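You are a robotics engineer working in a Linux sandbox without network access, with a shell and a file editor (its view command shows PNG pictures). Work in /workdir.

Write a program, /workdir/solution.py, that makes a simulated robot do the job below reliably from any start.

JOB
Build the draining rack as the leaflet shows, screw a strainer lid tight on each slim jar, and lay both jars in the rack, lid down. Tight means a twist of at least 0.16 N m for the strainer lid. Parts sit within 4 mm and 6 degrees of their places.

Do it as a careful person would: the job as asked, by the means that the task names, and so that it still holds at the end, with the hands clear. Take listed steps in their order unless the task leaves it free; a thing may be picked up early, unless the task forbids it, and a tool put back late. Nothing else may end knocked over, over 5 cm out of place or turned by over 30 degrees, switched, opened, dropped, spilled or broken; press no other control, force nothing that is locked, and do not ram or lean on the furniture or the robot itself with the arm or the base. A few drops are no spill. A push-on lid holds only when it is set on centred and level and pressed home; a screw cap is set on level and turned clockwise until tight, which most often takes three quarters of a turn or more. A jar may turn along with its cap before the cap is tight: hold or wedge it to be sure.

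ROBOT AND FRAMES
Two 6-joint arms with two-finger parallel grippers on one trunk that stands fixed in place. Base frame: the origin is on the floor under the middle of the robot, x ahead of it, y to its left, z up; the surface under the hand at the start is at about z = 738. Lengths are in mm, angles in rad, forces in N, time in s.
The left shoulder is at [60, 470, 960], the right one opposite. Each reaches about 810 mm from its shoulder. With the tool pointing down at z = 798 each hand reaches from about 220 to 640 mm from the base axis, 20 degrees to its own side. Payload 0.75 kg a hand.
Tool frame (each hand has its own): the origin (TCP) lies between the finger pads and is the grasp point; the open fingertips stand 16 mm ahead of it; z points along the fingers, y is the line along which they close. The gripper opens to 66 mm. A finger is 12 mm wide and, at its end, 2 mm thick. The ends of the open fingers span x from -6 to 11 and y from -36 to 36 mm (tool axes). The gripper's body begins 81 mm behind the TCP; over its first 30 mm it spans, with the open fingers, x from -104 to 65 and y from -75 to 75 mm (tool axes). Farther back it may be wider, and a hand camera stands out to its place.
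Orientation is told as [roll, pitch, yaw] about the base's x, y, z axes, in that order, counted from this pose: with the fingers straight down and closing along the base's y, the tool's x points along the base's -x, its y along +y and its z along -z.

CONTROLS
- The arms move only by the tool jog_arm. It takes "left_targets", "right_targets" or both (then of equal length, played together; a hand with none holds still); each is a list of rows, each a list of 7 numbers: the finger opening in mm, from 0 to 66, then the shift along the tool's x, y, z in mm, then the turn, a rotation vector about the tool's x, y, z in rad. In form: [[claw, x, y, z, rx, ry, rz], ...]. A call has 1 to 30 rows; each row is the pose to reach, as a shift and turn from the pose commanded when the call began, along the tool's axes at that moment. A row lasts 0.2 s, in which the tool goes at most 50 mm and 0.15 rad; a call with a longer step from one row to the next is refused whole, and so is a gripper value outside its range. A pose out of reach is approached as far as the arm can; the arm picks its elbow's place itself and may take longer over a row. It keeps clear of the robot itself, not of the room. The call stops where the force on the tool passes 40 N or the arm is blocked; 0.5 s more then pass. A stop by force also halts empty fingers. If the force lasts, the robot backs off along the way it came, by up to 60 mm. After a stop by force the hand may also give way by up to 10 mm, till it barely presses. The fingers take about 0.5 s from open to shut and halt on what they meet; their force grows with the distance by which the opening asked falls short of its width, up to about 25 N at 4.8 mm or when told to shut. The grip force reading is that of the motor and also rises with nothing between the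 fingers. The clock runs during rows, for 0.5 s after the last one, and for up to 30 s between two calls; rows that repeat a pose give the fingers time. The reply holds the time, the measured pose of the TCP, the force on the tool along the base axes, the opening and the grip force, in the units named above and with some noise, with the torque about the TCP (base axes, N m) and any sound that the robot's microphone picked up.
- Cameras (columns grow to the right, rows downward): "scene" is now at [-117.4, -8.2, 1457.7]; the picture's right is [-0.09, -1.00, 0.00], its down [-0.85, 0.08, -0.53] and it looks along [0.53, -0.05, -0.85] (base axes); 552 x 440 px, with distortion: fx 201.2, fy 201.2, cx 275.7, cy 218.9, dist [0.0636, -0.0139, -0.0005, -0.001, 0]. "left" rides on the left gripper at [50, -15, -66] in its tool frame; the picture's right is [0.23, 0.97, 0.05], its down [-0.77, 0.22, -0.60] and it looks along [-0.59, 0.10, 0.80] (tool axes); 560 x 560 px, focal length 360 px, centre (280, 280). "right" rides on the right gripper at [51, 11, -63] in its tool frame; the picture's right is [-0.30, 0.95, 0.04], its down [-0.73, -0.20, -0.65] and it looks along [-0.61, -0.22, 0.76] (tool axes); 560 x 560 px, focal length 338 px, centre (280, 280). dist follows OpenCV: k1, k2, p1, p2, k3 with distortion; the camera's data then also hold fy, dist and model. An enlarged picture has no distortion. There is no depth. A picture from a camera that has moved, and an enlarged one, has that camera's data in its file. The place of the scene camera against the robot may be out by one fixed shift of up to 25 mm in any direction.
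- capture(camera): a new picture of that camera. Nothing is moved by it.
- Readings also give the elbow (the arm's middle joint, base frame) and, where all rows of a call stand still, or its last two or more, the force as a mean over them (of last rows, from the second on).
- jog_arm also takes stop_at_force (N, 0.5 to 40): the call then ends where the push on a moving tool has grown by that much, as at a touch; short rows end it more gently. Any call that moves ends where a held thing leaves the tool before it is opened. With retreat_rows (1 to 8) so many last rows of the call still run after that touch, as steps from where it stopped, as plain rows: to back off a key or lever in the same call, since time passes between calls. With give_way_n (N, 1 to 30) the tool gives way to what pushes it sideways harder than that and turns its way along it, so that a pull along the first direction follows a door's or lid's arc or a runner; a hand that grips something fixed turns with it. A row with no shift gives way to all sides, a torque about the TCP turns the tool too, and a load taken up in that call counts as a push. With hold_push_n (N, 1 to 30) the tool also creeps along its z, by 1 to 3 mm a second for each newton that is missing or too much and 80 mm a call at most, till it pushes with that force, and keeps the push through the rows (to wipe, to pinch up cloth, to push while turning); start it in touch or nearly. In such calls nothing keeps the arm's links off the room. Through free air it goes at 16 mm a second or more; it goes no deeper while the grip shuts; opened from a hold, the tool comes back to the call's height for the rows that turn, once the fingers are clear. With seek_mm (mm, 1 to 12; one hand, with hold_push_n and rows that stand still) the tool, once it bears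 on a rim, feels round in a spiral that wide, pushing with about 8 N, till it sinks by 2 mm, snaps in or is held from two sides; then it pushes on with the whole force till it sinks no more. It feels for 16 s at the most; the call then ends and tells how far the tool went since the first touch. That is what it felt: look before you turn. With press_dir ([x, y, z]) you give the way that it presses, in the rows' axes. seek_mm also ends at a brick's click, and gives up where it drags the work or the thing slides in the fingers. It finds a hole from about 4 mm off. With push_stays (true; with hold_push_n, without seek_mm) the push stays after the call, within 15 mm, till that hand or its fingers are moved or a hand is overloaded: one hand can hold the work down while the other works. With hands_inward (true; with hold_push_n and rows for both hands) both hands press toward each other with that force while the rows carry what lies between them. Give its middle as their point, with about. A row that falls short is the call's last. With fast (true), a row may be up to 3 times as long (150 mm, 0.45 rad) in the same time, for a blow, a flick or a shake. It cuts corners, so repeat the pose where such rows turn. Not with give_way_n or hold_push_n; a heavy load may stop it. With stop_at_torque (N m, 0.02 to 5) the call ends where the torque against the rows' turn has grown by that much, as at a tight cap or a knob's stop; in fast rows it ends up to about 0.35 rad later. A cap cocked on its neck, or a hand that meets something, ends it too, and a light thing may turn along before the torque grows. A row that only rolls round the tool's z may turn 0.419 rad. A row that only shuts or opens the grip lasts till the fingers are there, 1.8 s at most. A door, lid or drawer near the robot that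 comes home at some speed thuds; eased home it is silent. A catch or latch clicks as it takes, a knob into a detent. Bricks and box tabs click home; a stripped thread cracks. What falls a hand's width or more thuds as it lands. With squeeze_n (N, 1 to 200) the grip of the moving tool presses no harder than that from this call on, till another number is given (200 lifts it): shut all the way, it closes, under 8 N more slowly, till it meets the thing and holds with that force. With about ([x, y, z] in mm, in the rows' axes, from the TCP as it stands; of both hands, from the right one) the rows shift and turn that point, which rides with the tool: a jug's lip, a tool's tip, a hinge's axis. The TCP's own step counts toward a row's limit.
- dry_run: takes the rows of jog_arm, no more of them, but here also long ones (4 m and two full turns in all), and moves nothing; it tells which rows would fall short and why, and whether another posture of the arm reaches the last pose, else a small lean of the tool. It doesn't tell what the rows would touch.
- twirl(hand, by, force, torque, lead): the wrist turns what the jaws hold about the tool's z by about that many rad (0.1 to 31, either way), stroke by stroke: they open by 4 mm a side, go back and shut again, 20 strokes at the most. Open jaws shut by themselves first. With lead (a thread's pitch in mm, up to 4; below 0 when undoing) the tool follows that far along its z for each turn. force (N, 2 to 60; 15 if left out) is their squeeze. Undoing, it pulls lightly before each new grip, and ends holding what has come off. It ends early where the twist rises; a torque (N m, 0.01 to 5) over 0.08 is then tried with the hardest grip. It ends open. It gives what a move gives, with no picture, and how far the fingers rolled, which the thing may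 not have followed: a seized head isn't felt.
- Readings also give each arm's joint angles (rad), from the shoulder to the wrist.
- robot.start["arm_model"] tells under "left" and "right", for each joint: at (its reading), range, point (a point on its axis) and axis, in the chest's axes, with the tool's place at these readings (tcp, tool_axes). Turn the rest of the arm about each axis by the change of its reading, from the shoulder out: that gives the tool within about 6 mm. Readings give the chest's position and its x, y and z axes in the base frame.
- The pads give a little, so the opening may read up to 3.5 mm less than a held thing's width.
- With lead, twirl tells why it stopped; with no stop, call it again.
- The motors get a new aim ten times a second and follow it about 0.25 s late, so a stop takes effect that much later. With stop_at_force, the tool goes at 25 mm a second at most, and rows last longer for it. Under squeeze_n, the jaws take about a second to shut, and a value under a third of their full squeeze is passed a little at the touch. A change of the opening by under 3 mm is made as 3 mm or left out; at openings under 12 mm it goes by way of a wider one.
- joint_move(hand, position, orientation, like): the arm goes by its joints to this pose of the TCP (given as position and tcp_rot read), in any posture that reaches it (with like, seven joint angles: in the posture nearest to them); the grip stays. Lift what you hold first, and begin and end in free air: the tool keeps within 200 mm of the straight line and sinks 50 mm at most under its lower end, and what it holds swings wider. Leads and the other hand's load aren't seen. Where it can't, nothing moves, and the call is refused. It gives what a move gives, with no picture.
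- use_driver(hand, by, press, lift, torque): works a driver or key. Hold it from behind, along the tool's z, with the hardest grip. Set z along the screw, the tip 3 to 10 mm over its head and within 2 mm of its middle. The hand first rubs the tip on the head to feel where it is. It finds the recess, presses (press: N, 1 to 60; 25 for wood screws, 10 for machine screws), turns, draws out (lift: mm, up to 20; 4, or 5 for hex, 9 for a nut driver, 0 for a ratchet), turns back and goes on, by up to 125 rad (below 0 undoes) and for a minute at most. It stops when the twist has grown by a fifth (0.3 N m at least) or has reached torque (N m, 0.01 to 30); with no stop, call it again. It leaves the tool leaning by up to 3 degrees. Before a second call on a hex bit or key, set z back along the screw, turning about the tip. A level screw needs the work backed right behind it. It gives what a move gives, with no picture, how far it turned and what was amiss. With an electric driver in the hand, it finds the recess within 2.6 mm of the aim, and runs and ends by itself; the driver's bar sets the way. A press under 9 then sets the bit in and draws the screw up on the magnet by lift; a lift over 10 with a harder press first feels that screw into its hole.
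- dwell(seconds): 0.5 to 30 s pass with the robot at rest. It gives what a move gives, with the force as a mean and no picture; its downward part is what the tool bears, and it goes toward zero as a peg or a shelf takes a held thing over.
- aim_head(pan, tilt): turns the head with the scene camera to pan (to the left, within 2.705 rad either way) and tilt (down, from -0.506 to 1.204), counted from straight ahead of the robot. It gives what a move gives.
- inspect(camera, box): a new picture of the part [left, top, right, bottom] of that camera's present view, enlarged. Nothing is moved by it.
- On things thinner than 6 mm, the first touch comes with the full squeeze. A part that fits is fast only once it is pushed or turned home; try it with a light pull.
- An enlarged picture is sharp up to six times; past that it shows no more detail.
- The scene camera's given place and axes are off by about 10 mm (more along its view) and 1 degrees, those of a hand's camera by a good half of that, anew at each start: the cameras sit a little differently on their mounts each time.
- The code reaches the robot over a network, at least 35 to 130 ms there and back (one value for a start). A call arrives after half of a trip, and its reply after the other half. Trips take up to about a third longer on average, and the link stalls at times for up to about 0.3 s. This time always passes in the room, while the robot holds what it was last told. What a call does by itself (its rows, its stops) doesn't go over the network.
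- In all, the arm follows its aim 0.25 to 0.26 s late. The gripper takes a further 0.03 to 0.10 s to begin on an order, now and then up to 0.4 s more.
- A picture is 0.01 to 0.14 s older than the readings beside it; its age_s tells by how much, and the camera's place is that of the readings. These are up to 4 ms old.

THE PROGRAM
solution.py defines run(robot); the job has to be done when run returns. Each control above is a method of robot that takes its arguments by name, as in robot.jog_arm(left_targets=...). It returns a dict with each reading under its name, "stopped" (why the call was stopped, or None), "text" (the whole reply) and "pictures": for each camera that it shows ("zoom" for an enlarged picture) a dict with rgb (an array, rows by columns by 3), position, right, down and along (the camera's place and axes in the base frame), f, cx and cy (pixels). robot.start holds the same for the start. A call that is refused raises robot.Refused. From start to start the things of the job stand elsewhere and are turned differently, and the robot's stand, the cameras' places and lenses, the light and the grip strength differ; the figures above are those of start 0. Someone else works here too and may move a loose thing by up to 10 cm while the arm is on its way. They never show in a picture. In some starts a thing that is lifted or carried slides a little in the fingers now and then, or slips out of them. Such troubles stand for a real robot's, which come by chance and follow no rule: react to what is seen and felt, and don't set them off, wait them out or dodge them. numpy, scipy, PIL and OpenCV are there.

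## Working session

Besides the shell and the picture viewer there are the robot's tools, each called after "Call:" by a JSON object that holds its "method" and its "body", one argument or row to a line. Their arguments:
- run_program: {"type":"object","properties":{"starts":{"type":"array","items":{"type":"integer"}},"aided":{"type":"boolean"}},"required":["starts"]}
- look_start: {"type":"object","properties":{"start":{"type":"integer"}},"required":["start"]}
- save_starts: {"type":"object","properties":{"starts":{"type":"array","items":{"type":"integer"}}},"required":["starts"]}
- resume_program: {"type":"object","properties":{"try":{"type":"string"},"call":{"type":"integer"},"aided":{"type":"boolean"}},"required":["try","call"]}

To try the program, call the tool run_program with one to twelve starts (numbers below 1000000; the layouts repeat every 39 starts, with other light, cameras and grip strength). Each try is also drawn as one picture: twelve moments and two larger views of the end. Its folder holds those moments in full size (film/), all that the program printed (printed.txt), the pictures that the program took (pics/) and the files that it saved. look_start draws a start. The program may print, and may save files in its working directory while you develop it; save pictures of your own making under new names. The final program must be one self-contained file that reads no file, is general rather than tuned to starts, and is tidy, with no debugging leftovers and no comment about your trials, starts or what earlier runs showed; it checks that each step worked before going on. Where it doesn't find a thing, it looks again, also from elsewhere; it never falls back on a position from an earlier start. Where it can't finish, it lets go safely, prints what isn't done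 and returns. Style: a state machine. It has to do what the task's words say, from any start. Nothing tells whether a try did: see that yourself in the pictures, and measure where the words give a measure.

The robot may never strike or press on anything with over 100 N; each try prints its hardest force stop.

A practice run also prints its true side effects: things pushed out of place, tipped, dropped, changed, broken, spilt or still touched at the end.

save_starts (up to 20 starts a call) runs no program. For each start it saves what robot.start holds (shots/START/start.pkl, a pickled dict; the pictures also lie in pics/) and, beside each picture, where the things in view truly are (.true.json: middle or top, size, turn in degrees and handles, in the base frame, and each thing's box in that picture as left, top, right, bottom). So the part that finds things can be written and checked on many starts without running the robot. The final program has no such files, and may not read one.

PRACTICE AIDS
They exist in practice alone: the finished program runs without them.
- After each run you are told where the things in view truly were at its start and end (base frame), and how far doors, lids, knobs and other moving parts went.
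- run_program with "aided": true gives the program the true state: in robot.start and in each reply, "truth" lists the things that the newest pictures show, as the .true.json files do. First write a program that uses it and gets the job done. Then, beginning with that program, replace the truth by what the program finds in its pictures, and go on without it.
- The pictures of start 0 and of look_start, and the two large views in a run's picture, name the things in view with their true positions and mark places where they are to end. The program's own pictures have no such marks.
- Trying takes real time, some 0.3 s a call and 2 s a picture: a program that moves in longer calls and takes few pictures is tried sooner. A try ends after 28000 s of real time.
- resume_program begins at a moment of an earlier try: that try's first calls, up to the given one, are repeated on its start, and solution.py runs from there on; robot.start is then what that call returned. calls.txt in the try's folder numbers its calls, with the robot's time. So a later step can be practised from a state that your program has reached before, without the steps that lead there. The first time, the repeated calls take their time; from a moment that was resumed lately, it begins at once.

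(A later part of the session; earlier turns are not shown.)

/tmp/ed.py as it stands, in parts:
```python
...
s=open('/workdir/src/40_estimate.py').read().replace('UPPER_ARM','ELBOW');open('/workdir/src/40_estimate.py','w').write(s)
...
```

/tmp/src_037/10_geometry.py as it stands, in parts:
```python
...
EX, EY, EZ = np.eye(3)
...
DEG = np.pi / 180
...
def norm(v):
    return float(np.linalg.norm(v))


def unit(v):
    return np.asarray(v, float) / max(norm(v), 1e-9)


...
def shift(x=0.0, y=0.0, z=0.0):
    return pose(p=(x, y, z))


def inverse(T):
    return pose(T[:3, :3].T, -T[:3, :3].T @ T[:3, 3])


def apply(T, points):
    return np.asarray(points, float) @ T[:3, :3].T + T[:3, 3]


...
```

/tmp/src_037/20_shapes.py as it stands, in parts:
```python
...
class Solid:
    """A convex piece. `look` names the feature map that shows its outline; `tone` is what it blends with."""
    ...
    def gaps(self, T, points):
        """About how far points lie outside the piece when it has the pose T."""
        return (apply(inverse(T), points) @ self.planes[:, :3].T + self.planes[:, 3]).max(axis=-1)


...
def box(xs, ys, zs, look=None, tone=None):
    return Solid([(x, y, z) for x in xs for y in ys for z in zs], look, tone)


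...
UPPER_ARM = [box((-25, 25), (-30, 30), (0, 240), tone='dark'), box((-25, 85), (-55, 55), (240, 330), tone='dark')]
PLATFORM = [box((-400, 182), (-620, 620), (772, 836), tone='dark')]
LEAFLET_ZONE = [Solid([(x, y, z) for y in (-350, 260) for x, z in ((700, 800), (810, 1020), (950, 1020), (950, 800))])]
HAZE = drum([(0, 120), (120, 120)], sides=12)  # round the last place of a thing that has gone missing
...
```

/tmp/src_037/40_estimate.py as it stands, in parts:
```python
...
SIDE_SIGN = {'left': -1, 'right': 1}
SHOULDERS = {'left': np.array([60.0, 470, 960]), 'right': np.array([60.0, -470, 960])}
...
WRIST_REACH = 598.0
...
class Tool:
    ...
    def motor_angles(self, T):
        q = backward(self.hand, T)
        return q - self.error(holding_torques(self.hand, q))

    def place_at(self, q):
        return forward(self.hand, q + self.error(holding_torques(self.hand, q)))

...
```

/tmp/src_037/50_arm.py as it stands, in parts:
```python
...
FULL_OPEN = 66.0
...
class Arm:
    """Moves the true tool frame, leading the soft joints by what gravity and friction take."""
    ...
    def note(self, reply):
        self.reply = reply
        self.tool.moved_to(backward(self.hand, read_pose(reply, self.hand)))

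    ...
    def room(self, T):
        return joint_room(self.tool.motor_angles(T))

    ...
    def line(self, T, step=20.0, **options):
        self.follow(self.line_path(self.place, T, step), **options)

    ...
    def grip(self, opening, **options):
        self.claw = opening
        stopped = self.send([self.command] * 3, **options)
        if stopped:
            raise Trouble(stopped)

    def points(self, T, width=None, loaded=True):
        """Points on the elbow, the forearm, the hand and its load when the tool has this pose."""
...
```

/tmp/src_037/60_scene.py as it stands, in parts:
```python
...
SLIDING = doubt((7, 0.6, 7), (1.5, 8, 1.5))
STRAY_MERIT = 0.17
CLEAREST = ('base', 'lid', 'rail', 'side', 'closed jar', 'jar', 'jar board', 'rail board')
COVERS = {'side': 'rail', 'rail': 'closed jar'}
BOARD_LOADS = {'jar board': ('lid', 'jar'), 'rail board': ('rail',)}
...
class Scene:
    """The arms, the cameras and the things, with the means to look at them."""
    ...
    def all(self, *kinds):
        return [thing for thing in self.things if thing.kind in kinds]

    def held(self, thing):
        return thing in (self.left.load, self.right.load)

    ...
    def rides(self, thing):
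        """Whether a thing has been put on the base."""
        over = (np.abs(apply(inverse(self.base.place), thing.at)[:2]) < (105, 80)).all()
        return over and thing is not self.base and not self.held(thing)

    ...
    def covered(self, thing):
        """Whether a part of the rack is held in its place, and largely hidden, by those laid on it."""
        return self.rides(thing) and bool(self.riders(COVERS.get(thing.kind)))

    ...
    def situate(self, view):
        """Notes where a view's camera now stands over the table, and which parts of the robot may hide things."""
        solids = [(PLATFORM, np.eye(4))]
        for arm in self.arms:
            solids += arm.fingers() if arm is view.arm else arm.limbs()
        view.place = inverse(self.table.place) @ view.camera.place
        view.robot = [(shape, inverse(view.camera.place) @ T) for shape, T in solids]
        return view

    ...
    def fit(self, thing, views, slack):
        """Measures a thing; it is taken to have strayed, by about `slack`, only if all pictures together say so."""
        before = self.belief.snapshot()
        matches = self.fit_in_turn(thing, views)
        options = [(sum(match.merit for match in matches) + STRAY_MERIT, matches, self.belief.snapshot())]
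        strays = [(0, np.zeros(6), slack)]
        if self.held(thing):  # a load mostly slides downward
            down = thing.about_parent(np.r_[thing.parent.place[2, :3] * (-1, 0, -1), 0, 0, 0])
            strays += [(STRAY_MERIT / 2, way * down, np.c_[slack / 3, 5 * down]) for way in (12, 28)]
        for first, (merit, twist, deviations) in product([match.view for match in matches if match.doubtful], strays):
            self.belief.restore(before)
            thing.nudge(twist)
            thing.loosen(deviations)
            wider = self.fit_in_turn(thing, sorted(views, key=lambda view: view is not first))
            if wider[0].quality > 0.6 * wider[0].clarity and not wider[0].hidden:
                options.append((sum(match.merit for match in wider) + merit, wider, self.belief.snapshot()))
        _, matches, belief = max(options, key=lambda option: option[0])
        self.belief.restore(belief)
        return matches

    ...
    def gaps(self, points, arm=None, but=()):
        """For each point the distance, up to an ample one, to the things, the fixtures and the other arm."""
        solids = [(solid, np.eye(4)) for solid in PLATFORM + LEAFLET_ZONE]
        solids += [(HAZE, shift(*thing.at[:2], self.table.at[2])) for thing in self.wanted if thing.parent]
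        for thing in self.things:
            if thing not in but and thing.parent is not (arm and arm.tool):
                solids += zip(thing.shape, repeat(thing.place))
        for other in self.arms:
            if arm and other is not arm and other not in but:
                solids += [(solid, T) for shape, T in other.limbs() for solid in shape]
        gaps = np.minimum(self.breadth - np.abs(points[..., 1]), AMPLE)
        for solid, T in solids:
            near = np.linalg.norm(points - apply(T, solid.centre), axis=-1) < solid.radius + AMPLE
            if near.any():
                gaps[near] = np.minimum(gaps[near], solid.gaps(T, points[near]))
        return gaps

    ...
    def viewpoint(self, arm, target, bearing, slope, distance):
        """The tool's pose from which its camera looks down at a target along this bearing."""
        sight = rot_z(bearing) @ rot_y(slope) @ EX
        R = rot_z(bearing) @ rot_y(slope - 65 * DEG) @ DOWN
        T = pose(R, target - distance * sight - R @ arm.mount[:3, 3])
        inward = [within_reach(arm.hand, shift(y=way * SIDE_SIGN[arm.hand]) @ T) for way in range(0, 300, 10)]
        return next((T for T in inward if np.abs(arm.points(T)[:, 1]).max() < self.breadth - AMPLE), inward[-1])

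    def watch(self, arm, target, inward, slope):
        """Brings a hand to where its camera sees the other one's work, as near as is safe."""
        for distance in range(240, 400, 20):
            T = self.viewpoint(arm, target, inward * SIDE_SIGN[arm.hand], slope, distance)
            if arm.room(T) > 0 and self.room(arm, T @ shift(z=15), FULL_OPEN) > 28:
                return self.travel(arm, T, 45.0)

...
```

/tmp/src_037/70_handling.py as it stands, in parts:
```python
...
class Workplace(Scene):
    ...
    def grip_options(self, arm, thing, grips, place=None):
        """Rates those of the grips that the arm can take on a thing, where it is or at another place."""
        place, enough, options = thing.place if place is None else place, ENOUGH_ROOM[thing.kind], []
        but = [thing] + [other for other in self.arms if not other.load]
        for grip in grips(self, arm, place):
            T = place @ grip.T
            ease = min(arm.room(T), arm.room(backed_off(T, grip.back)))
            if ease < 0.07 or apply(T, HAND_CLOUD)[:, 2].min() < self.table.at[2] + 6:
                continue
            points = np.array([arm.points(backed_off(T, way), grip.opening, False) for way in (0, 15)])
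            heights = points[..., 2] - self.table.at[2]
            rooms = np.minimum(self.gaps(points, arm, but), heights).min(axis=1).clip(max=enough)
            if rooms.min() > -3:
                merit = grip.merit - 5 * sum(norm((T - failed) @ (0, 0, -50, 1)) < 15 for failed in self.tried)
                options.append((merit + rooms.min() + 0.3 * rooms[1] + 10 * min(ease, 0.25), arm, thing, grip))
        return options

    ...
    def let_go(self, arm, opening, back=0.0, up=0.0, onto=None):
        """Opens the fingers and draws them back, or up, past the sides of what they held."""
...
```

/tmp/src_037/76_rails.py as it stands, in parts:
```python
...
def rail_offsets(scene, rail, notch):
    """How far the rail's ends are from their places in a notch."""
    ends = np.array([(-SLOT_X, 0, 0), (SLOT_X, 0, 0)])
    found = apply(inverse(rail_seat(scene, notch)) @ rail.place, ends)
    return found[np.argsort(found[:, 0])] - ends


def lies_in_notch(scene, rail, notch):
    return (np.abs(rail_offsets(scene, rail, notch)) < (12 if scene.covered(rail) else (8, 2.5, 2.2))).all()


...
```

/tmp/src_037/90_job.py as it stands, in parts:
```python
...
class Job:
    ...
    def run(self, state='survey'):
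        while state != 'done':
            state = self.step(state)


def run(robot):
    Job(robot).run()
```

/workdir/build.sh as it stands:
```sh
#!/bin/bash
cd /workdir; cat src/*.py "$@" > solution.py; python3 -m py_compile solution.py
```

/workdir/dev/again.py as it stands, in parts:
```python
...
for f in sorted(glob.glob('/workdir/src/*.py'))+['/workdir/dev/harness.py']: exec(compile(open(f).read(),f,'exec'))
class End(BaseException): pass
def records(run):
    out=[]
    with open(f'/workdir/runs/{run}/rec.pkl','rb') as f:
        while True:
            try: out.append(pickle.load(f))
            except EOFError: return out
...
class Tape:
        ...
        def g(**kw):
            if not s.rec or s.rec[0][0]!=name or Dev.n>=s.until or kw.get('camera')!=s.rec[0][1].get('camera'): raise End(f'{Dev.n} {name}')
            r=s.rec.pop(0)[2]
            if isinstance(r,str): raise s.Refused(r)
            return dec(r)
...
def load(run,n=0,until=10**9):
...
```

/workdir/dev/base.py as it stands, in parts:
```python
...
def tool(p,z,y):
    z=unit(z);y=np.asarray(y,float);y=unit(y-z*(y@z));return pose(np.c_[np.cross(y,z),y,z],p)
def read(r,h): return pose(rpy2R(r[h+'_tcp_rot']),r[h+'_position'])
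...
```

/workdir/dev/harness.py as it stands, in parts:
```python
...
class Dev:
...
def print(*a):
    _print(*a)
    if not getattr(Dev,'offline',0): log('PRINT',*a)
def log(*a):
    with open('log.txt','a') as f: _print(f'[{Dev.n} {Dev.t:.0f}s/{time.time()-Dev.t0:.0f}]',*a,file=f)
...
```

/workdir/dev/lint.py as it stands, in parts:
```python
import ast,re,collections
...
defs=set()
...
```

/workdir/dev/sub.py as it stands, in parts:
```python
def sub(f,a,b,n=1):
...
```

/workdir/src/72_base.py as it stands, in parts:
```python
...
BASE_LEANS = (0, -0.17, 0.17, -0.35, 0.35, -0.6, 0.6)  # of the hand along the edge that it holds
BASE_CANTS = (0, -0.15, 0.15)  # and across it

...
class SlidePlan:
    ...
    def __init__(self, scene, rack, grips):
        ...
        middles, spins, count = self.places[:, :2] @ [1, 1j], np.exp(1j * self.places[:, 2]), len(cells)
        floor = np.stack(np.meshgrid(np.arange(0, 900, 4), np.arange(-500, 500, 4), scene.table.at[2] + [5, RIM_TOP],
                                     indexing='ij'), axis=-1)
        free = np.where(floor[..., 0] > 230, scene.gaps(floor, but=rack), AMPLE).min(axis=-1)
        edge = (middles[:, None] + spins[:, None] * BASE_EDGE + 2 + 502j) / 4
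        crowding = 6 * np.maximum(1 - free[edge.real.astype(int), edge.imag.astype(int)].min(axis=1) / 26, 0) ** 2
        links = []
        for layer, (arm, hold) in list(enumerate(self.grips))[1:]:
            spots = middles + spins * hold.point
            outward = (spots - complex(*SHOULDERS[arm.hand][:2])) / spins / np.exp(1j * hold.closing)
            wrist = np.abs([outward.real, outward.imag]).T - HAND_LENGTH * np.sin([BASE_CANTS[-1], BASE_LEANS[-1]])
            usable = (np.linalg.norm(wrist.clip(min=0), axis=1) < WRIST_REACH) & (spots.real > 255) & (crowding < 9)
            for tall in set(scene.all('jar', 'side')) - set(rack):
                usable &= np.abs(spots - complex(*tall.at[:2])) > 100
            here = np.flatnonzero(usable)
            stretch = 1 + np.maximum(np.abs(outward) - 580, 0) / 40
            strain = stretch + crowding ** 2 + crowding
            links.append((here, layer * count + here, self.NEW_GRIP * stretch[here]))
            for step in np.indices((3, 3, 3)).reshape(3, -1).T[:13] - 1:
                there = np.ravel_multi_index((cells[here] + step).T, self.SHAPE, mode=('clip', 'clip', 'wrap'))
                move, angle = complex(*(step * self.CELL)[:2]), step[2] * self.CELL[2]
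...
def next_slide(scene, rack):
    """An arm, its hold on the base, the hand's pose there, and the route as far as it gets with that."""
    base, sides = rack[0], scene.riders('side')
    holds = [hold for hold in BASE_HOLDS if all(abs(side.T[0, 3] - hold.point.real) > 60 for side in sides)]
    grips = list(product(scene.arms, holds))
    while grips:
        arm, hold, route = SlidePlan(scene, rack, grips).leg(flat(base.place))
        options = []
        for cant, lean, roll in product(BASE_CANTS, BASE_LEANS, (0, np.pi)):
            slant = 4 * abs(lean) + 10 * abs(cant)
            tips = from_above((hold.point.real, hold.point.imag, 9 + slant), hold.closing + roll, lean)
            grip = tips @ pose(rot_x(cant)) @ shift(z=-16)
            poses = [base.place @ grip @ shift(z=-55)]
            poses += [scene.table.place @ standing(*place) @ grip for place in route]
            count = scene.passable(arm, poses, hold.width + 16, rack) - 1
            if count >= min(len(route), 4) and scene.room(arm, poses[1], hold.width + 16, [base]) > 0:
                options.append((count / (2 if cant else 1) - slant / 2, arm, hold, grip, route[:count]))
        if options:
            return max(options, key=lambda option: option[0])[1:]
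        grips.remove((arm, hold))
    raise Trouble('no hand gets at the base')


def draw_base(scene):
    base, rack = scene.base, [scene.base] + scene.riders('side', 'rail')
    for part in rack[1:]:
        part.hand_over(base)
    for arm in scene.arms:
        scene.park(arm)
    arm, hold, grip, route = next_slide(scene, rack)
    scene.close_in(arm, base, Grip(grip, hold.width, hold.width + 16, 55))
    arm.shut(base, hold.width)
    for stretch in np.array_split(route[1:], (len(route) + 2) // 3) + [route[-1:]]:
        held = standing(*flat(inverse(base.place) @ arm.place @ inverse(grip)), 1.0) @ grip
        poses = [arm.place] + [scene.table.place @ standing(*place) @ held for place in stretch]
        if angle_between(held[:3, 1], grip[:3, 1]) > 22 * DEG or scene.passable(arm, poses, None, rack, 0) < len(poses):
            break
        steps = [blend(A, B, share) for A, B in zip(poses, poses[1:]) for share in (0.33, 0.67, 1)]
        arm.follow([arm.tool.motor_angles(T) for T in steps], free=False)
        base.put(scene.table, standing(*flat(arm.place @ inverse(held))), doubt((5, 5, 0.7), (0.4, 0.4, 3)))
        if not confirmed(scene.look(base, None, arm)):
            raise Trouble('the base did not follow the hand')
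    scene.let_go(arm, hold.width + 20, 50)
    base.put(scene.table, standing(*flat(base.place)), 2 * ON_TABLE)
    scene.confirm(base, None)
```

View /tmp/m.png

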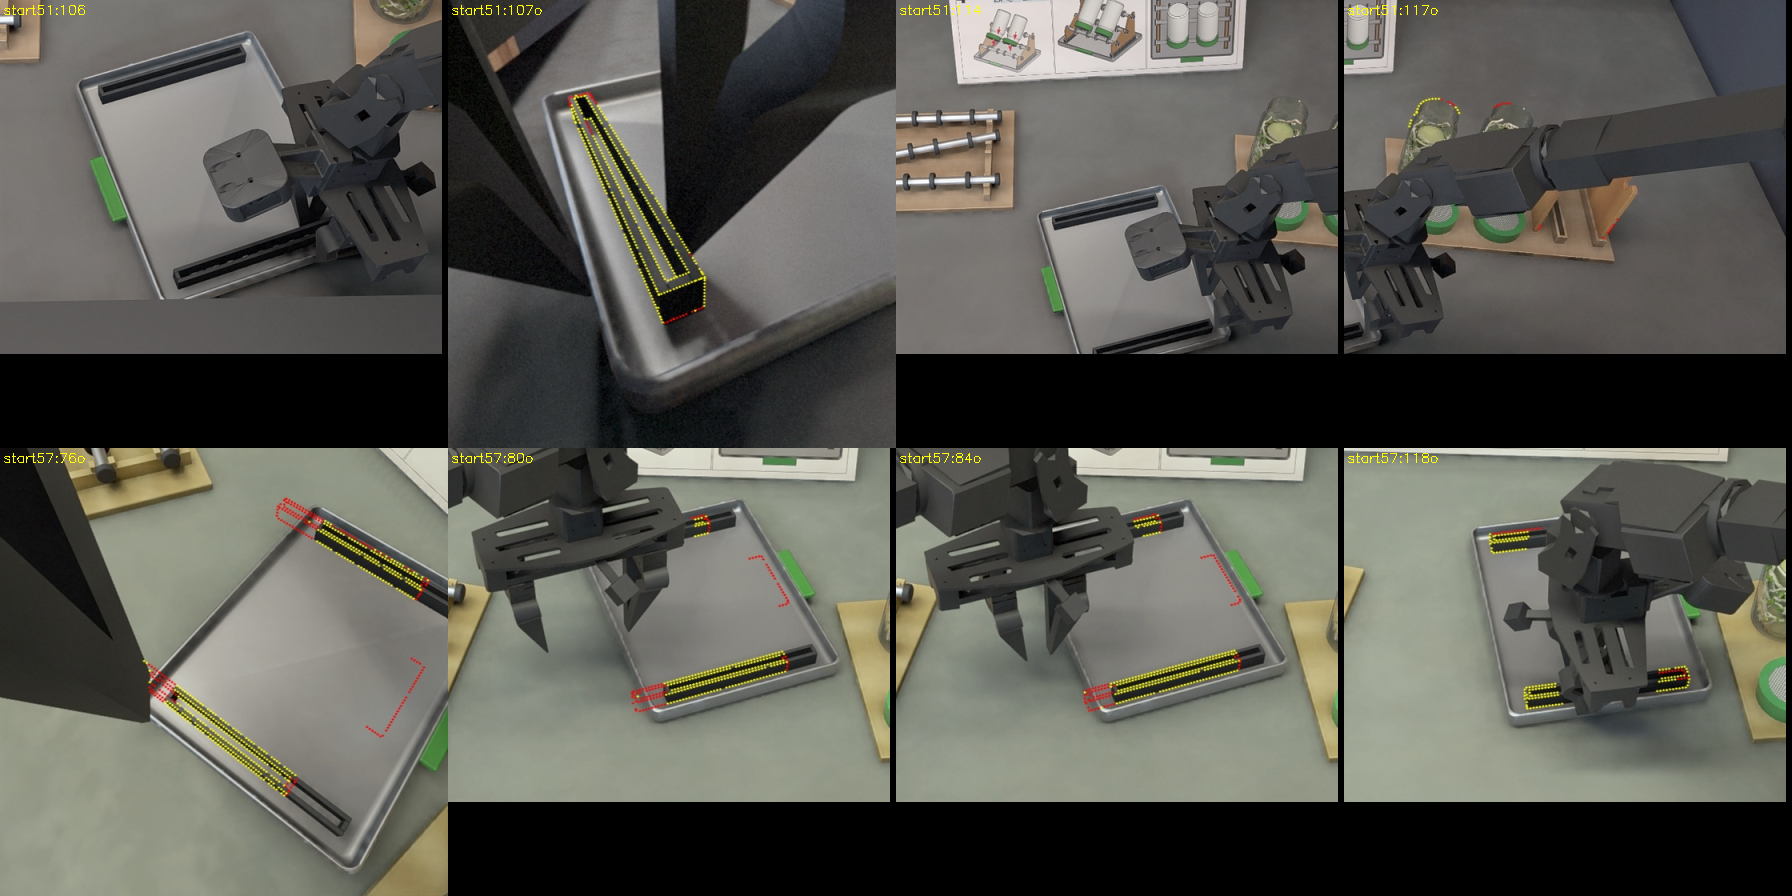

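```bash
cd /workdir && grep -h "out of reach" runs/*/log.txt | cut -d']' -f2 | cut -c1-260 | sort | uniq | head -12; cat > /tmp/t.py <<'E'
from again import *
job,state=load('038_start51',84,109);sc=job.scene
_f=Arm.follow
def follow(s,path,**k):
    if Dev.n>95:
        print(Dev.n,[(*s.tool.place_at(q)[:3,3].round().astype(int).tolist(),round(float(PLATFORM[0].gaps(np.eye(4),s.points(s.tool.place_at(q))).min()))) for q in path])
    return _f(s,path,**k)
Arm.follow=follow
try: job.run(state)
except End: pass
p=sc.right.points(sc.right.place);g=PLATFORM[0].gaps(np.eye(4),p);print(g.min(),p[g.argmin()],apply(inverse(sc.right.place),p[g.argmin()]),sc.table.at)
Arm.follow=_f
job,state=load('038_start52',377,380);sc=job.scene
def watch(self, arm, target, inward, slope):
    for di,ds in ((0,0),(0,10),(15,0),(-15,0),(-15,10)):
      print(di,ds,[(round(float(arm.room(T)),2),round(float(self.room(arm, T @ shift(z=15), FULL_OPEN)))) for T in [self.viewpoint(arm, target, (inward+di*DEG) * SIDE_SIGN[arm.hand], slope+ds*DEG, d) for d in range(240, 400, 40)]])
    raise End()
Scene.watch=watch
try: job.run(state)
except End: pass
E
./py /tmp/t.py; sed -n '/^class Match/,$p' src/30_vision.py
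```

```text
 TEXT left hand out of reach, approached as far as the arm can: row 1 (row 1: joint 2 at its end (1 is at the shoulder); short by 18.0 mm and 0.0 rad)
 TEXT left hand out of reach, approached as far as the arm can: row 1 (row 1: joint 5 at its end (1 is at the shoulder); short by 10.0 mm and 0.0 rad)
 TEXT left hand out of reach, approached as far as the arm can: row 1 (row 1: the arm can't take that pose from this posture; short by 0.0 mm and 0.052 rad)
 TEXT left hand out of reach, approached as far as the arm can: row 1 (row 1: the arm would meet the other arm; short by 15.0 mm and 0.035 rad)
 TEXT left hand out of reach, approached as far as the arm can: row 4 (row 4: joint 2 at its end (1 is at the shoulder); short by 3.0 mm and 0.0 rad)
 TEXT right hand out of reach, approached as far as the arm can: row 1 (row 1: joint 6 at its end (1 is at the shoulder); short by 37.0 mm and 0.122 rad)
 TEXT right hand out of reach, approached as far as the arm can: row 1 (row 1: joint 6 at its end (1 is at the shoulder); short by 4.0 mm and 0.087 rad)
 TEXT right hand out of reach, approached as far as the arm can: row 1 (row 1: the arm can't take that pose from this posture; short by 0.0 mm and 0.07 rad)
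 TEXT right hand out of reach, approached as far as the arm can: row 1 (row 1: the arm can't take that pose from this posture; short by 0.0 mm and 0.087 rad)
 TEXT right hand out of reach, approached as far as the arm can: row 1 (row 1: the arm can't take that pose from this posture; short by 4.0 mm and 0.052 rad)
 TEXT right hand out of reach, approached as far as the arm can: row 18 (row 18: joint 2 at its end (1 is at the shoulder); short by 21.0 mm and 0.087 rad)
 TEXT right hand out of reach, approached as far as the arm can: row 19 (row 19: joint 2, 5, 6 at its end (1 is at the shoulder); short by 3.0 mm and 0.035 rad)
96 [(391, -157, 760, 111)]
98 [(386, -160, 761, 106), (380, -162, 761, 101), (374, -165, 761, 97), (367, -166, 761, 91), (360, -168, 761, 85), (353, -169, 761, 80), (345, -170, 761, 73), (337, -170, 761, 67), (329, -171, 761, 61)]
101 [(320, -173, 761, 53), (309, -176, 761, 46), (300, -179, 761, 39), (292, -179, 761, 38), (285, -178, 761, 30), (277, -177, 761, 21)]
104 [(276, -171, 762, 18), (272, -167, 762, 14), (268, -162, 761, 10), (268, -154, 761, 9), (268, -146, 761, 9), (268, -138, 761, 9)]
107 [(264, -130, 759, 8), (267, -119, 760, 9), (270, -108, 761, 11), (270, -101, 761, 11), (269, -93, 761, 11), (269, -86, 761, 10)]
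draw_base: stopped in row 4 (right hand): the force on the tool passed its limit at 40 N (the readings are from after the stop); the commanded pose is now the measured one
6.655957758295017 [ 184.77 -125.95  842.66] [-30.  76. -80.] [  0.     0.   734.45]
0 0 [(0.78, 17), (0.86, 21), (0.92, 10), (0.95, 12)]
0 10 [(0.86, -4), (0.96, 5), (0.89, 6), (0.79, 13)]
15 0 [(0.96, 17), (0.89, 30), (0.78, 30), (0.67, 30)]
-15 0 [(0.53, -24), (0.59, -16), (0.66, -8), (0.73, -10)]
-15 10 [(0.74, -21), (0.83, -3), (0.93, -3), (0.93, -3)]
class Match:
    """The pose, near a guess with a known spread, in which a shape's outline lies best on a picture's edges."""

    def __init__(self, view, shape, guess, spread, others=()):
        self.view, self.guess, self.T = view, guess, guess
        self.stiffness = np.linalg.inv(spread + np.diag([1e-4] * 3 + [1e-8] * 3))
        self.quality, self.clarity, self.information, self.pull = 0.0, 1.0, np.zeros((6, 6)), np.zeros(6)
        reach = np.inf
        for last in (False, False, True):
            if reach < 6 and not last:
                continue
            self.outline = Outline(view, shape, self.T, others)
            if len(self.outline) < FEWEST_POINTS:
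                self.quality = 0.0
                return
            if last:
                self.T = self.settle(self.T, (4, 3, 2.5, 2), slice(None))[1]
                return
            few = slice(None, None, max(1, len(self.outline) // 130))
            starts, reach = self.search(np.linalg.inv(self.stiffness + self.information / 150), few)
            reaches = [r for r in (20, 14, 10, 7, 5) if r <= reach] + [4]
            _, best = max((self.settle(T, reaches + [3], few) for T in starts), key=lambda found: found[0])
            self.T = self.settle(best, [3], few)[1]

    @property
    def hidden(self):
        return len(self.outline) < 2 * FEWEST_POINTS

    @property
    def good(self):
        return self.quality >= 0.5 * self.clarity and self.surprise < 6

    @property
    def doubtful(self):
        return self.quality < 0.75 * self.clarity and not self.hidden

    @property
    def refuted(self):
        return self.quality < 0.3 and not self.hidden

    @property
    def merit(self):
        """What the picture says for the pose or, below zero, against it."""
        return min(len(self.outline) / 100, 1) * (self.quality - 0.5 * self.clarity)

    def search(self, spread, few):
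        """The best few poses on a grid over the ways in which the spread moves the outline most."""
        view, outline = self.view, self.outline
        points, normals, pixels = outline.points[few], outline.normals[few], outline.pixels[few]
        values, vectors = np.linalg.eigh(spread)
        root = vectors * np.sqrt(np.maximum(values, 0))
        slopes = np.vstack([edge_errors(view, self.T, points, np.tile(axis, (len(points), 1)), pixels)[1]
                            for axis in np.eye(2)])
        _, sizes, ways = np.linalg.svd(slopes @ root / np.sqrt(len(points)), full_matrices=False)
        if sizes[0] < 1.2:
            return [self.T], 0
        for step in (2.5, 4, 6, 9, 13, 19, 28):
            counts = np.round(3 * sizes / step - 0.2).astype(int)
            if np.prod(2.0 * counts + 1) < 16000:
                break
        grid = np.stack(np.meshgrid(*[np.arange(-n, n + 1) for n in counts]), axis=-1).reshape(-1, 6) * step
        sigmas = grid / np.maximum(sizes, 1e-6)
        near = np.linalg.norm(sigmas, axis=1) < 3.6
        grid, sigmas = grid[near], sigmas[near]
        twists = sigmas @ ways @ root.T
        turns = self.T[:3, :3] @ Rotation.from_rotvec(twists[:, 3:]).as_matrix()
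        seen = (turns @ points.T).transpose(2, 0, 1) + apply(self.T, twists[:, :3])
        contrast = view.contrast(outline.looks[few], view.pixels(seen), normals[:, None], min(0.4 * step, 6))
        score = np.clip(contrast, -0.05, FULL_CONTRAST).mean(axis=0) * (1 - 0.012 * (sigmas ** 2).sum(axis=1))
        starts = [self.T]
        while len(starts) < 8 and score.max() > 0:
            best = score.argmax()
            starts.append(self.T @ from_twist(twists[best]))
            score[np.linalg.norm(grid - grid[best], axis=1) < 1.9 * step] = 0
        return starts, 2 * step

    def settle(self, T, reaches, few):
        """Draws the outline onto the nearest edges within ever shorter reaches; gives a score and the pose."""
        view, outline = self.view, self.outline
        points, normals, looks = outline.points[few], outline.normals[few], outline.looks[few]
        noise = np.hypot(EDGE_NOISE, SHAPE_NOISE * view.f / apply(T, points)[:, 2].mean())
        worth = min(1.0, INDEPENDENT_POINTS / len(points)) / noise ** 2
        groups = looks == np.unique(looks)[:, None]  # all edges of one look may seem a little swollen or shrunk
        for reach in reaches:
            pixels = view.pixels(apply(T, points))
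            targets, trust = view.nearest_edges(looks, pixels, normals, reach)
            for _ in range(2):
                errors, slopes = edge_errors(view, T, points, normals, targets)
                weights = worth * trust / (1 + (errors / (0.7 * reach)) ** 2) ** 2
                swelling = (groups * weights) @ slopes / (groups @ weights + 1 / (0.8 * noise) ** 2)[:, None]
                weighted = (slopes - groups.T @ swelling).T * weights
                away = to_twist(inverse(self.guess) @ T)
                self.information = weighted @ slopes
                self.pull = self.information @ away - weighted @ errors
                away = np.linalg.solve(self.information + self.stiffness, self.pull)
                T = self.guess @ from_twist(away)
        self.support = trust * np.exp(-0.5 * (errors / (1.9 * noise)) ** 2)
        clarities = [CLARITY.get(look, 1.0) for look in looks]
        self.quality, self.clarity = np.average([self.support, clarities], axis=1, weights=clarities)
        self.surprise = float(np.sqrt(away @ self.stiffness @ away))
        return self.quality - 0.004 * self.surprise ** 2, T


def edge_errors(view, T, points, normals, targets):
    """Pixel distances of points from their edges, and their slopes by a twist of T in its own frame."""
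    seen = apply(T, points)
    errors = ((view.pixels(seen) - targets) * normals).sum(axis=1)
    z = seen[:, 2:]
    pull = view.f / z * np.c_[normals, -(normals * seen[:, :2] / z).sum(axis=1)] @ T[:3, :3]
    return errors, np.c_[pull, np.cross(points, pull)]
```

```bash
cd /workdir && cat > dev/t_plat.py <<'E'
from again import *
import re,collections
best=collections.defaultdict(list)
for d in sorted(glob.glob('/workdir/runs/'+sys.argv[1])):
    run=d.split('/')[-1];rec=[r for r in records(run)[1:] if not isinstance(r[2],str)]
    S=[(int(a),b) for a,b in re.findall(r'\[(\d+) .*STATE (\w+)',open(d+'/log.txt').read())]
    for (n,st),(m,_) in zip(S,S[1:]):
        if n==m or n==0: continue
        u=U(open(f'{d}/job{m}.pkl','rb'));u.robot=None;sc=u.load()[0].scene;g=(99,)
        for i in range(n,m):
            name,kw,r=rec[i]
            for a in sc.arms:
                if a.hand+'_targets' in kw:
                    a.note(r);p=a.points(a.place,None,False);G=PLATFORM[0].gaps(np.eye(4),p);g=min(g,(round(G.min()),run[9:],i+1,a.hand[0],p[G.argmin()].round().astype(int).tolist()))
        best[st].append(g)
for st in best: print(st,*sorted(best[st])[:4])
E
grep -q "^U=" dev/again.py || sed -i 's/^class End/U=_U\nclass End/' dev/again.py; ./py dev/t_plat.py '03[78]*'
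```

```text
search (99,) (99,) (99,) (99,)
draw_base (5, '13', 102, 'r', [187, -153, 840]) (6, '22', 118, 'r', [188, -34, 842]) (7, '51', 105, 'r', [184, -148, 843]) (9, '52', 81, 'l', [189, -49, 845])
check (99,) (99,) (99,) (99,)
take_side (99,) (99,) (99,) (99,)
slot_side (20, '59', 216, 'r', [172, 11, 856]) (21, '14', 170, 'r', [192, -115, 857]) (21, '14', 224, 'r', [190, 1, 857]) (22, '13', 156, 'r', [188, -114, 858])
take_rail (26, '100', 487, 'l', [208, -50, 859]) (32, '52', 412, 'l', [214, -64, 868]) (32, '52', 455, 'l', [214, -64, 867]) (33, '52', 371, 'l', [215, -65, 868])
lay_rail (19, '17', 364, 'l', [200, -40, 855]) (21, '51', 390, 'l', [203, -56, 854]) (21, '62', 382, 'l', [203, -39, 857]) (22, '59', 360, 'l', [203, -36, 858])
take_jar (99,) (99,) (99,) (99,)
stand_jar (99,) (99,) (99,) (99,)
hold_jar (99,) (99,) (99,) (99,)
take_lid (48, '15', 569, 'r', [230, -425, 854]) (48, '20', 623, 'r', [230, -424, 845]) (48, '54', 578, 'r', [230, -426, 817]) (49, '16', 551, 'r', [231, -423, 874])
set_lid (99,) (99,) (99,) (99,)
screw_lid (99,) (99,) (99,) (99,)
put_jar_aside (70, '17', 498, 'r', [238, -230, 906]) (72, '18', 569, 'r', [254, -194, 908]) (72, '51', 519, 'r', [254, -194, 901]) (80, '57', 528, 'r', [262, -213, 914])
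lay_jar (80, '51', 692, 'r', [262, -273, 913]) (82, '17', 669, 'r', [264, -272, 910]) (88, '12', 653, 'r', [269, -268, 924]) (89, '51', 664, 'l', [271, 15, 808])
take_closed_jar (2, '17', 651, 'r', [184, -365, 830]) (2, '51', 674, 'r', [184, -363, 815]) (3, '18', 760, 'r', [185, -366, 827]) (4, '12', 639, 'r', [186, -364, 825])
put_down (28, '20', 478, 'r', [210, -437, 858]) (46, '15', 376, 'r', [228, -453, 882]) (47, '16', 356, 'r', [229, -454, 881]) (48, '54', 383, 'r', [230, -453, 872])
right_side (30, '19', 233, 'r', [198, 75, 866]) (35, '18', 299, 'r', [205, -174, 871]) (36, '18', 276, 'r', [205, -168, 872])
recover (7, '51', 110, 'r', [185, -126, 843]) (10, '62', 109, 'r', [192, 56, 846]) (25, '55', 111, 'l', [207, 81, 853]) (56, '100', 76, 'l', [238, 65, 870])
```

```bash
cd /workdir && cat > /tmp/e.py <<'E'
from sub import sub, between
f='src/60_scene.py'
sub(f,"""        solids = [(solid, np.eye(4)) for solid in PLATFORM + LEAFLET_ZONE]
""","""        solids = [(PLATFORM, shift(x=8, z=10)), (LEAFLET_ZONE, np.eye(4))]
""")
sub(f,"solids = [(PLATFORM, np.eye(4))]","solids = [([PLATFORM], np.eye(4))]")
sub('src/20_shapes.py',"PLATFORM = [box((-400, 182), (-620, 620), (772, 836), tone='dark')]","PLATFORM = box((-400, 182), (-620, 620), (772, 836), tone='dark')")
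sub('src/20_shapes.py',"LEAFLET_ZONE = [Solid([(x, y, z) for y in (-350, 260) for x, z in ((700, 800), (810, 1020), (950, 1020), (950, 800))])]","LEAFLET_ZONE = Solid([(x, y, z) for y in (-350, 260) for x, z in ((700, 800), (810, 1020), (950, 1020), (950, 800))])")
sub(f,"""STRAY_MERIT = 0.17
""","""STRAY_MERIT = 0.17
LOOKALIKES = {'base': 30 * EY, 'rail': 42 * EX}  # shifts after which most of the outline still fits
""")
sub(f,"""for way in (12, 28)]
""","""for way in (12, 28)]
        elif thing.kind in LOOKALIKES and not self.rides(thing):
            strays += [(0, np.r_[sign * LOOKALIKES[thing.kind], 0, 0, 0], slack) for sign in (-1, 1)]
""")
sub(f,"""        for distance in range(240, 400, 20):
            T = self.viewpoint(arm, target, inward * SIDE_SIGN[arm.hand], slope, distance)
""","""        for farther, distance in product((0, 15 * DEG), range(240, 400, 20)):
            T = self.viewpoint(arm, target, (inward + farther) * SIDE_SIGN[arm.hand], slope, distance)
""")
f='src/76_rails.py'
sub(f,"""    return (np.abs(rail_offsets(scene, rail, notch)) < (12 if scene.covered(rail) else (8, 2.5, 2.2))).all()
""","""    within = (8, 2.5, 2.2) if scene.held(rail) else 12 if scene.covered(rail) else (8, 3, 4)
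    return (np.abs(rail_offsets(scene, rail, notch)) < within).all()
""")
f='src/70_handling.py'
sub(f,"for way in (0, 15)])","for way in (0, 15, grip.back)])")
f='src/72_base.py'
sub(f,"""            outward = (spots - complex(*SHOULDERS[arm.hand][:2])) / spins / np.exp(1j * hold.closing)
""","""            outward = (spots - complex(*SHOULDERS[arm.hand][:2])) / across
""")
sub(f,"""            spots = middles + spins * hold.point
""","""            spots, across = middles + spins * hold.point, spins * np.exp(1j * hold.closing)
""")
sub(f,""" < WRIST_REACH) & (spots.real > 255) & (crowding < 9)
""",""" < WRIST_REACH) & (crowding < 9)
            usable &= spots.real > 255 + 25 * np.abs(across.real)
""")
sub(f,"""for place in route]
            count""","""for place in route[:6 if cant else None]]
            count""")
sub(f,"count / (2 if cant else 1) - slant / 2","count - slant / 2")
sub(f,"BASE_CANTS = (0, -0.15, 0.15)  # and across it","BASE_CANTS = (0, -0.15, 0.15)  # and across it, which holds for a short way only")
sub(f,"""        arm.follow([arm.tool.motor_angles(T) for T in steps], free=False)
""","""        pull = poses[-1][:3, 3] - poses[-2][:3, 3]
        arm.follow([arm.tool.motor_angles(T) for T in steps], free=False, push=unit(pull) * min(norm(pull) / 3, 4))
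""")
sub(f,"""    scene.let_go(arm, hold.width + 20, 50)
""","""    arm.line(arm.place, free=False)
    scene.let_go(arm, hold.width + 20, 50)
""")
E
./py /tmp/e.py; grep -n "PLATFORM\|LEAFLET_ZONE" src/*.py; grep -n "watch(" src/*.py; sed -i 's/PLATFORM\[0\]/PLATFORM/' dev/t_plat.py
(./py dev/t_base2.py 0 3 037_start{22,12,13,14,15,16,17,18,19,20,21,23} > /tmp/a.txt 2>&1 &  ./py dev/t_base2.py 1 3 036_start{117..128} > /tmp/b.txt 2>&1; wait); cat /tmp/a.txt /tmp/b.txt | sed 's/ cant0//g; s/ tilt0//g' | cut -c10-220
```

```text
src/20_shapes.py:142:PLATFORM = box((-400, 182), (-620, 620), (772, 836), tone='dark')
src/20_shapes.py:143:LEAFLET_ZONE = Solid([(x, y, z) for y in (-350, 260) for x, z in ((700, 800), (810, 1020), (950, 1020), (950, 800))])
src/60_scene.py:140:        solids = [([PLATFORM], np.eye(4))]
src/60_scene.py:275:        solids = [(PLATFORM, shift(x=8, z=10)), (LEAFLET_ZONE, np.eye(4))]
src/60_scene.py:344:    def watch(self, arm, target, inward, slope):
src/74_sides.py:104:    scene.watch(helper, apply(base.place, (slot, 0, 45)), 90 * DEG, 40 * DEG)
src/76_rails.py:66:    scene.watch(helper, apply(rail_seat(scene, notch), (30 * SIDE_SIGN[arm.hand], 0, 0)), 105 * DEG, 35 * DEG)
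src/78_jars.py:71:    scene.watch(scene.right, jar.at + 60 * EZ, 75 * DEG, 45 * DEG)
src/78_jars.py:288:    scene.watch(helper, apply(base.place @ lie, JAR_AXIS[1]), 95 * DEG * SIDE_SIGN[helper.hand], 40 * DEG)
22 [583.  -5. 147.] l(97-52j) n6 tilt9 cant9 gap17/17 | r(97+52j) n9 gap30/27 | r(-97+0j) n10 gap27/27 7s
22 [625.  21. -21.] l(-97+52j) n6 tilt9 cant9 gap18/18 | l(-97+52j) n12 gap28/22 | l(97+0j) n8 gap30/30 7s
22 [601.  38. -17.] l(-97+52j) n17 tilt10 gap11/11 | l(97+0j) n9 tilt10 gap30/30 4s
12 [ 481.  -63. -105.] r(-0-89.5j) n8 gap17/17 | r83.5j n7 gap17/17 | r(-97+0j) n16 gap30/18 7s
12 [ 575.  -86. -105.] r(55-83.5j) n5 gap20/17 | r(97-52j) n6 tilt22 cant-8 gap27/11 | r(97+0j) n14 gap21/21 | r(-97+0j) n10 gap30/28 10s
12 [551. -85.  76.] r83.5j n12 gap16/16 | r(-0-89.5j) n8 gap20/18 4s
13 [574.  -4. -97.] l(-97-52j) n17 tilt10 gap22/22 | l(97+0j) n13 tilt10 gap30/30 5s
13 [560.  57.  -3.] l(-97+0j) n12 gap22/19 | l(97+0j) n9 gap30/30 4s
13 [641.  -5.   8.] l(-97+52j) n6 tilt34 gap30/27 | l(-97+52j) n10 gap27/27 | l(97+0j) n9 gap30/30 6s
14 [564. -39. -86.] r(-0-89.5j) n39 tilt10 gap29/15 3s
14 [640. -66.  -8.] r(-97-52j) n36 tilt10 gap18/18 3s
14 [558.  -1.  -2.] r(-97-52j) n30 gap10/10 3s
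15 [495.  26. -79.] l(-97+0j) n16 gap20/14 | l(97+0j) n9 gap30/29 5s
15 [ 512.   87. -177.] l(97+0j) n13 gap13/13 | l(-0-89.5j) n9 tilt10 gap19/19 4s
15 [555.  35.  79.] l83.5j n13 gap13/13 | l(97-52j) n7 gap30/19 5s
16 [497.  44.   9.] l(-97+52j) n7 gap29/18 | l(97+0j) n9 gap18/18 5s
16 [533.  48. 186.] l(97+0j) n29 gap28/25 3s
16 [565.  66. 179.] l(97-52j) n35 gap12/12 3s
17 [ 468.  -45. -105.] r(97+0j) n14 gap30/21 | r(-97+0j) n10 gap30/30 5s
17 [463. -79.  30.] r(-97+0j) n7 gap5/5 | r(97-52j) n10 gap30/30 5s
17 [532. -55.   1.] r(-97+0j) n11 gap30/30 | r(97+0j) n11 gap30/30 5s
18 [503. -11.  19.] l(-97+52j) n10 gap17/17 | l(97+0j) n8 gap30/30 4s
18 [590. -17.  57.] r(-97+52j) n15 tilt10 gap12/12 | l(97+0j) n9 tilt10 gap30/30 4s
18 [ 590.  -39. -133.] r(97+52j) n15 tilt10 gap26/19 | r(-97+0j) n10 gap30/19 4s
19 [ 524.  -53. -177.] r(97+52j) n9 gap30/19 | r(-97+0j) n10 gap30/22 4s
19 [ 575.  -84. -162.] r(97+0j) n15 gap6/6 | r(-97+0j) n10 gap30/30 4s
19 [611. -42.   5.] r(-97-52j) n16 gap30/13 | r(97+0j) n12 gap13/13 4s
20 [ 427.   22. -172.] r(55+83.5j) n6 gap30/24 | r(-97+0j) n11 tilt10 gap24/19 4s
20 [ 418.   65. -168.] l(-97+0j) n10 tilt10 gap18/18 | r(-97+0j) n8 gap30/16 4s
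20 [457.  29. -94.] l(-97+0j) n18 gap17/9 | l(97+0j) n9 gap30/22 4s
21 [557.  24. -97.] l(-0-89.5j) n8 tilt10 gap19/19 | r(-0-89.5j) n29 gap20/20 4s
21 [598.  38.  78.] l83.5j n18 tilt34 gap8/8 | l(55-83.5j) n7 gap30/30 4s
21 [ 616.   29. -265.] l83.5j n16 tilt34 gap17/17 | l(55-83.5j) n9 gap22/22 3s
23 [551.  31. -96.] l(-97+0j) n16 tilt10 gap30/19 | l(97+0j) n11 tilt10 gap30/27 4s
23 [638.  19. -29.] r(-97-52j) n7 tilt34 gap30/30 | l(-97+52j) n10 gap30/27 | l(97+0j) n8 gap30/27 8s
23 [592.  13.  65.] r(-97+52j) n6 tilt9 cant9 gap30/20 | r(-97+0j) n25 gap20/20 4s
117 [536.  -9. -89.] r(97+0j) n16 tilt10 gap19/4 | r(-97+0j) n10 gap30/30 4s
117 [ 602.  -62. -161.] r(97+0j) n17 tilt10 gap10/10 | r(-97+0j) n10 gap30/30 4s
117 [554. -53.   3.] r(-97+0j) n13 gap30/23 | r(97+0j) n10 gap23/23 5s
118 [504. -53. 173.] r(97+52j) n8 gap30/29 | r(-97+0j) n10 gap30/30 5s
118 [ 545. -102.  349.] r(-97+0j) n10 gap30/30 | r(97+0j) n13 gap30/30 5s
118 [530. -85. 345.] r(-97+0j) n10 gap30/30 | r(97+0j) n12 gap30/30 5s
119 [426. -16.  84.] l(97-52j) n14 tilt10 gap30/10 2s
119 [492. -13. 177.] r(97+52j) n8 gap30/25 | r(-97+0j) n9 gap25/24 4s
119 [438. -49. 215.] r(97+0j) n9 gap16/16 | r(-97+0j) n10 gap30/30 5s
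120 [532. -73.   0.] r(-97+0j) n10 gap30/25 | r(97+0j) n12 gap29/29 5s
120 [521. -34.  -6.] r(-97+0j) n12 gap30/28 | r(97+0j) n9 gap28/28 5s
120 [540. -40. 120.] l(97+52j) n7 tilt10 gap11/11 | r(-97+0j) n15 tilt10 gap20/20 4s
121 [457.   4. -77.] l(-97+0j) n16 gap30/9 | l(97+0j) n9 tilt10 gap30/30 5s
121 [ 512.  -37. -188.] r(97+0j) n11 gap30/24 | r(-97+0j) n9 gap30/30 4s
121 [ 438.   47. -166.] r(55+83.5j) n6 gap9/9 | r(-97+0j) n10 gap24/24 4s
122 [ 567.   -8. -102.] r(97-52j) n21 gap16/15 | r(-97+0j) n10 gap29/28 5s
122 [ 594.   20. -148.] r(97+52j) n6 tilt9 cant-9 gap10/10 | r(97+52j) n10 gap30/24 | r(-97+0j) n10 gap29/28 6s
122 [ 639.  -32. -119.] r(97-52j) n6 tilt9 cant-9 gap16/13 | r(97+52j) n13 gap18/18 | r(-97+0j) n10 gap29/28 6s
123 [546.  -7.   9.] l(-97+52j) n11 gap30/28 | l(97+0j) n8 gap30/28 4s
123 [630.  23.  92.] l83.5j n17 tilt34 gap18/18 | l(55-83.5j) n7 gap30/28 4s
123 [553.  31.  94.] l(97+52j) n15 gap5/5 | r(-97+0j) n9 gap30/28 4s
124 [ 427.  -49. -180.] r(-97+0j) n12 tilt20 gap30/22 | r(-97-52j) n2 gap30/30 4s
124 [439.   7.  -6.] r(-97-52j) n21 gap30/24 3s
124 [ 496.  -12. -172.] r(97+52j) n8 gap30/27 | r(-97+0j) n10 gap27/27 5s
125 [522. -22. -98.] r(97+0j) n17 gap24/10 | r(-97+0j) n10 gap30/27 4s
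125 [ 620.  -25. -177.] r(97+52j) n15 tilt10 gap30/23 | r(-97+0j) n9 gap30/27 4s
125 [ 521.    9. -171.] l(97-52j) n31 gap8/8 3s
126 [546.  -8. -10.] l(-97+52j) n11 gap30/22 | l(97+0j) n8 gap30/30 4s
126 [625.  27.  38.] l(-97+52j) n15 tilt20 gap27/18 | l(97+0j) n9 tilt10 gap30/30 3s
126 [ 617.  -52. -183.] r(97+52j) n16 gap30/26 | r(-97+0j) n9 gap26/26 4s
127 [548.  42. -84.] l(-97+0j) n16 gap28/17 | l(97+0j) n9 gap30/30 4s
127 [602.  30. -93.] l(-97-52j) n8 tilt10 gap30/19 | l(-97+52j) n10 gap21/21 | l(97+0j) n9 gap25/25 7s
127 [625.   5. -46.] r(-97-52j) n8 tilt34 gap8/8 | l(-97+52j) n10 gap30/30 | l(97+0j) n8 gap30/30 10s
128 [ 455.   35. -176.] l(97-52j) n23 gap23/18 3s
128 [494.  46. -10.] l(-97+52j) n8 gap10/10 | l(97+0j) n9 gap30/30 4s
128 [516.  44.  -8.] l(-97+52j) n9 gap7/7 | l(97+0j) n9 gap30/30 4s
```

```bash
cd /workdir && ./build.sh && python3 dev/lint.py; rm -rf runs/037*/pics; ./build.sh dev/harness.py && echo ok; df -h . | tail -1
```

```text
once: ['__len__']
top_grips {'place'}
rail_grips {'arm', 'scene'}
standing_grips {'scene'}
turning_grips {'scene'}
laying_grips {'scene'}
2542 lines; >120: 0 >130: 0
ok
/dev/vda        252G   34G   48G  42% /
```

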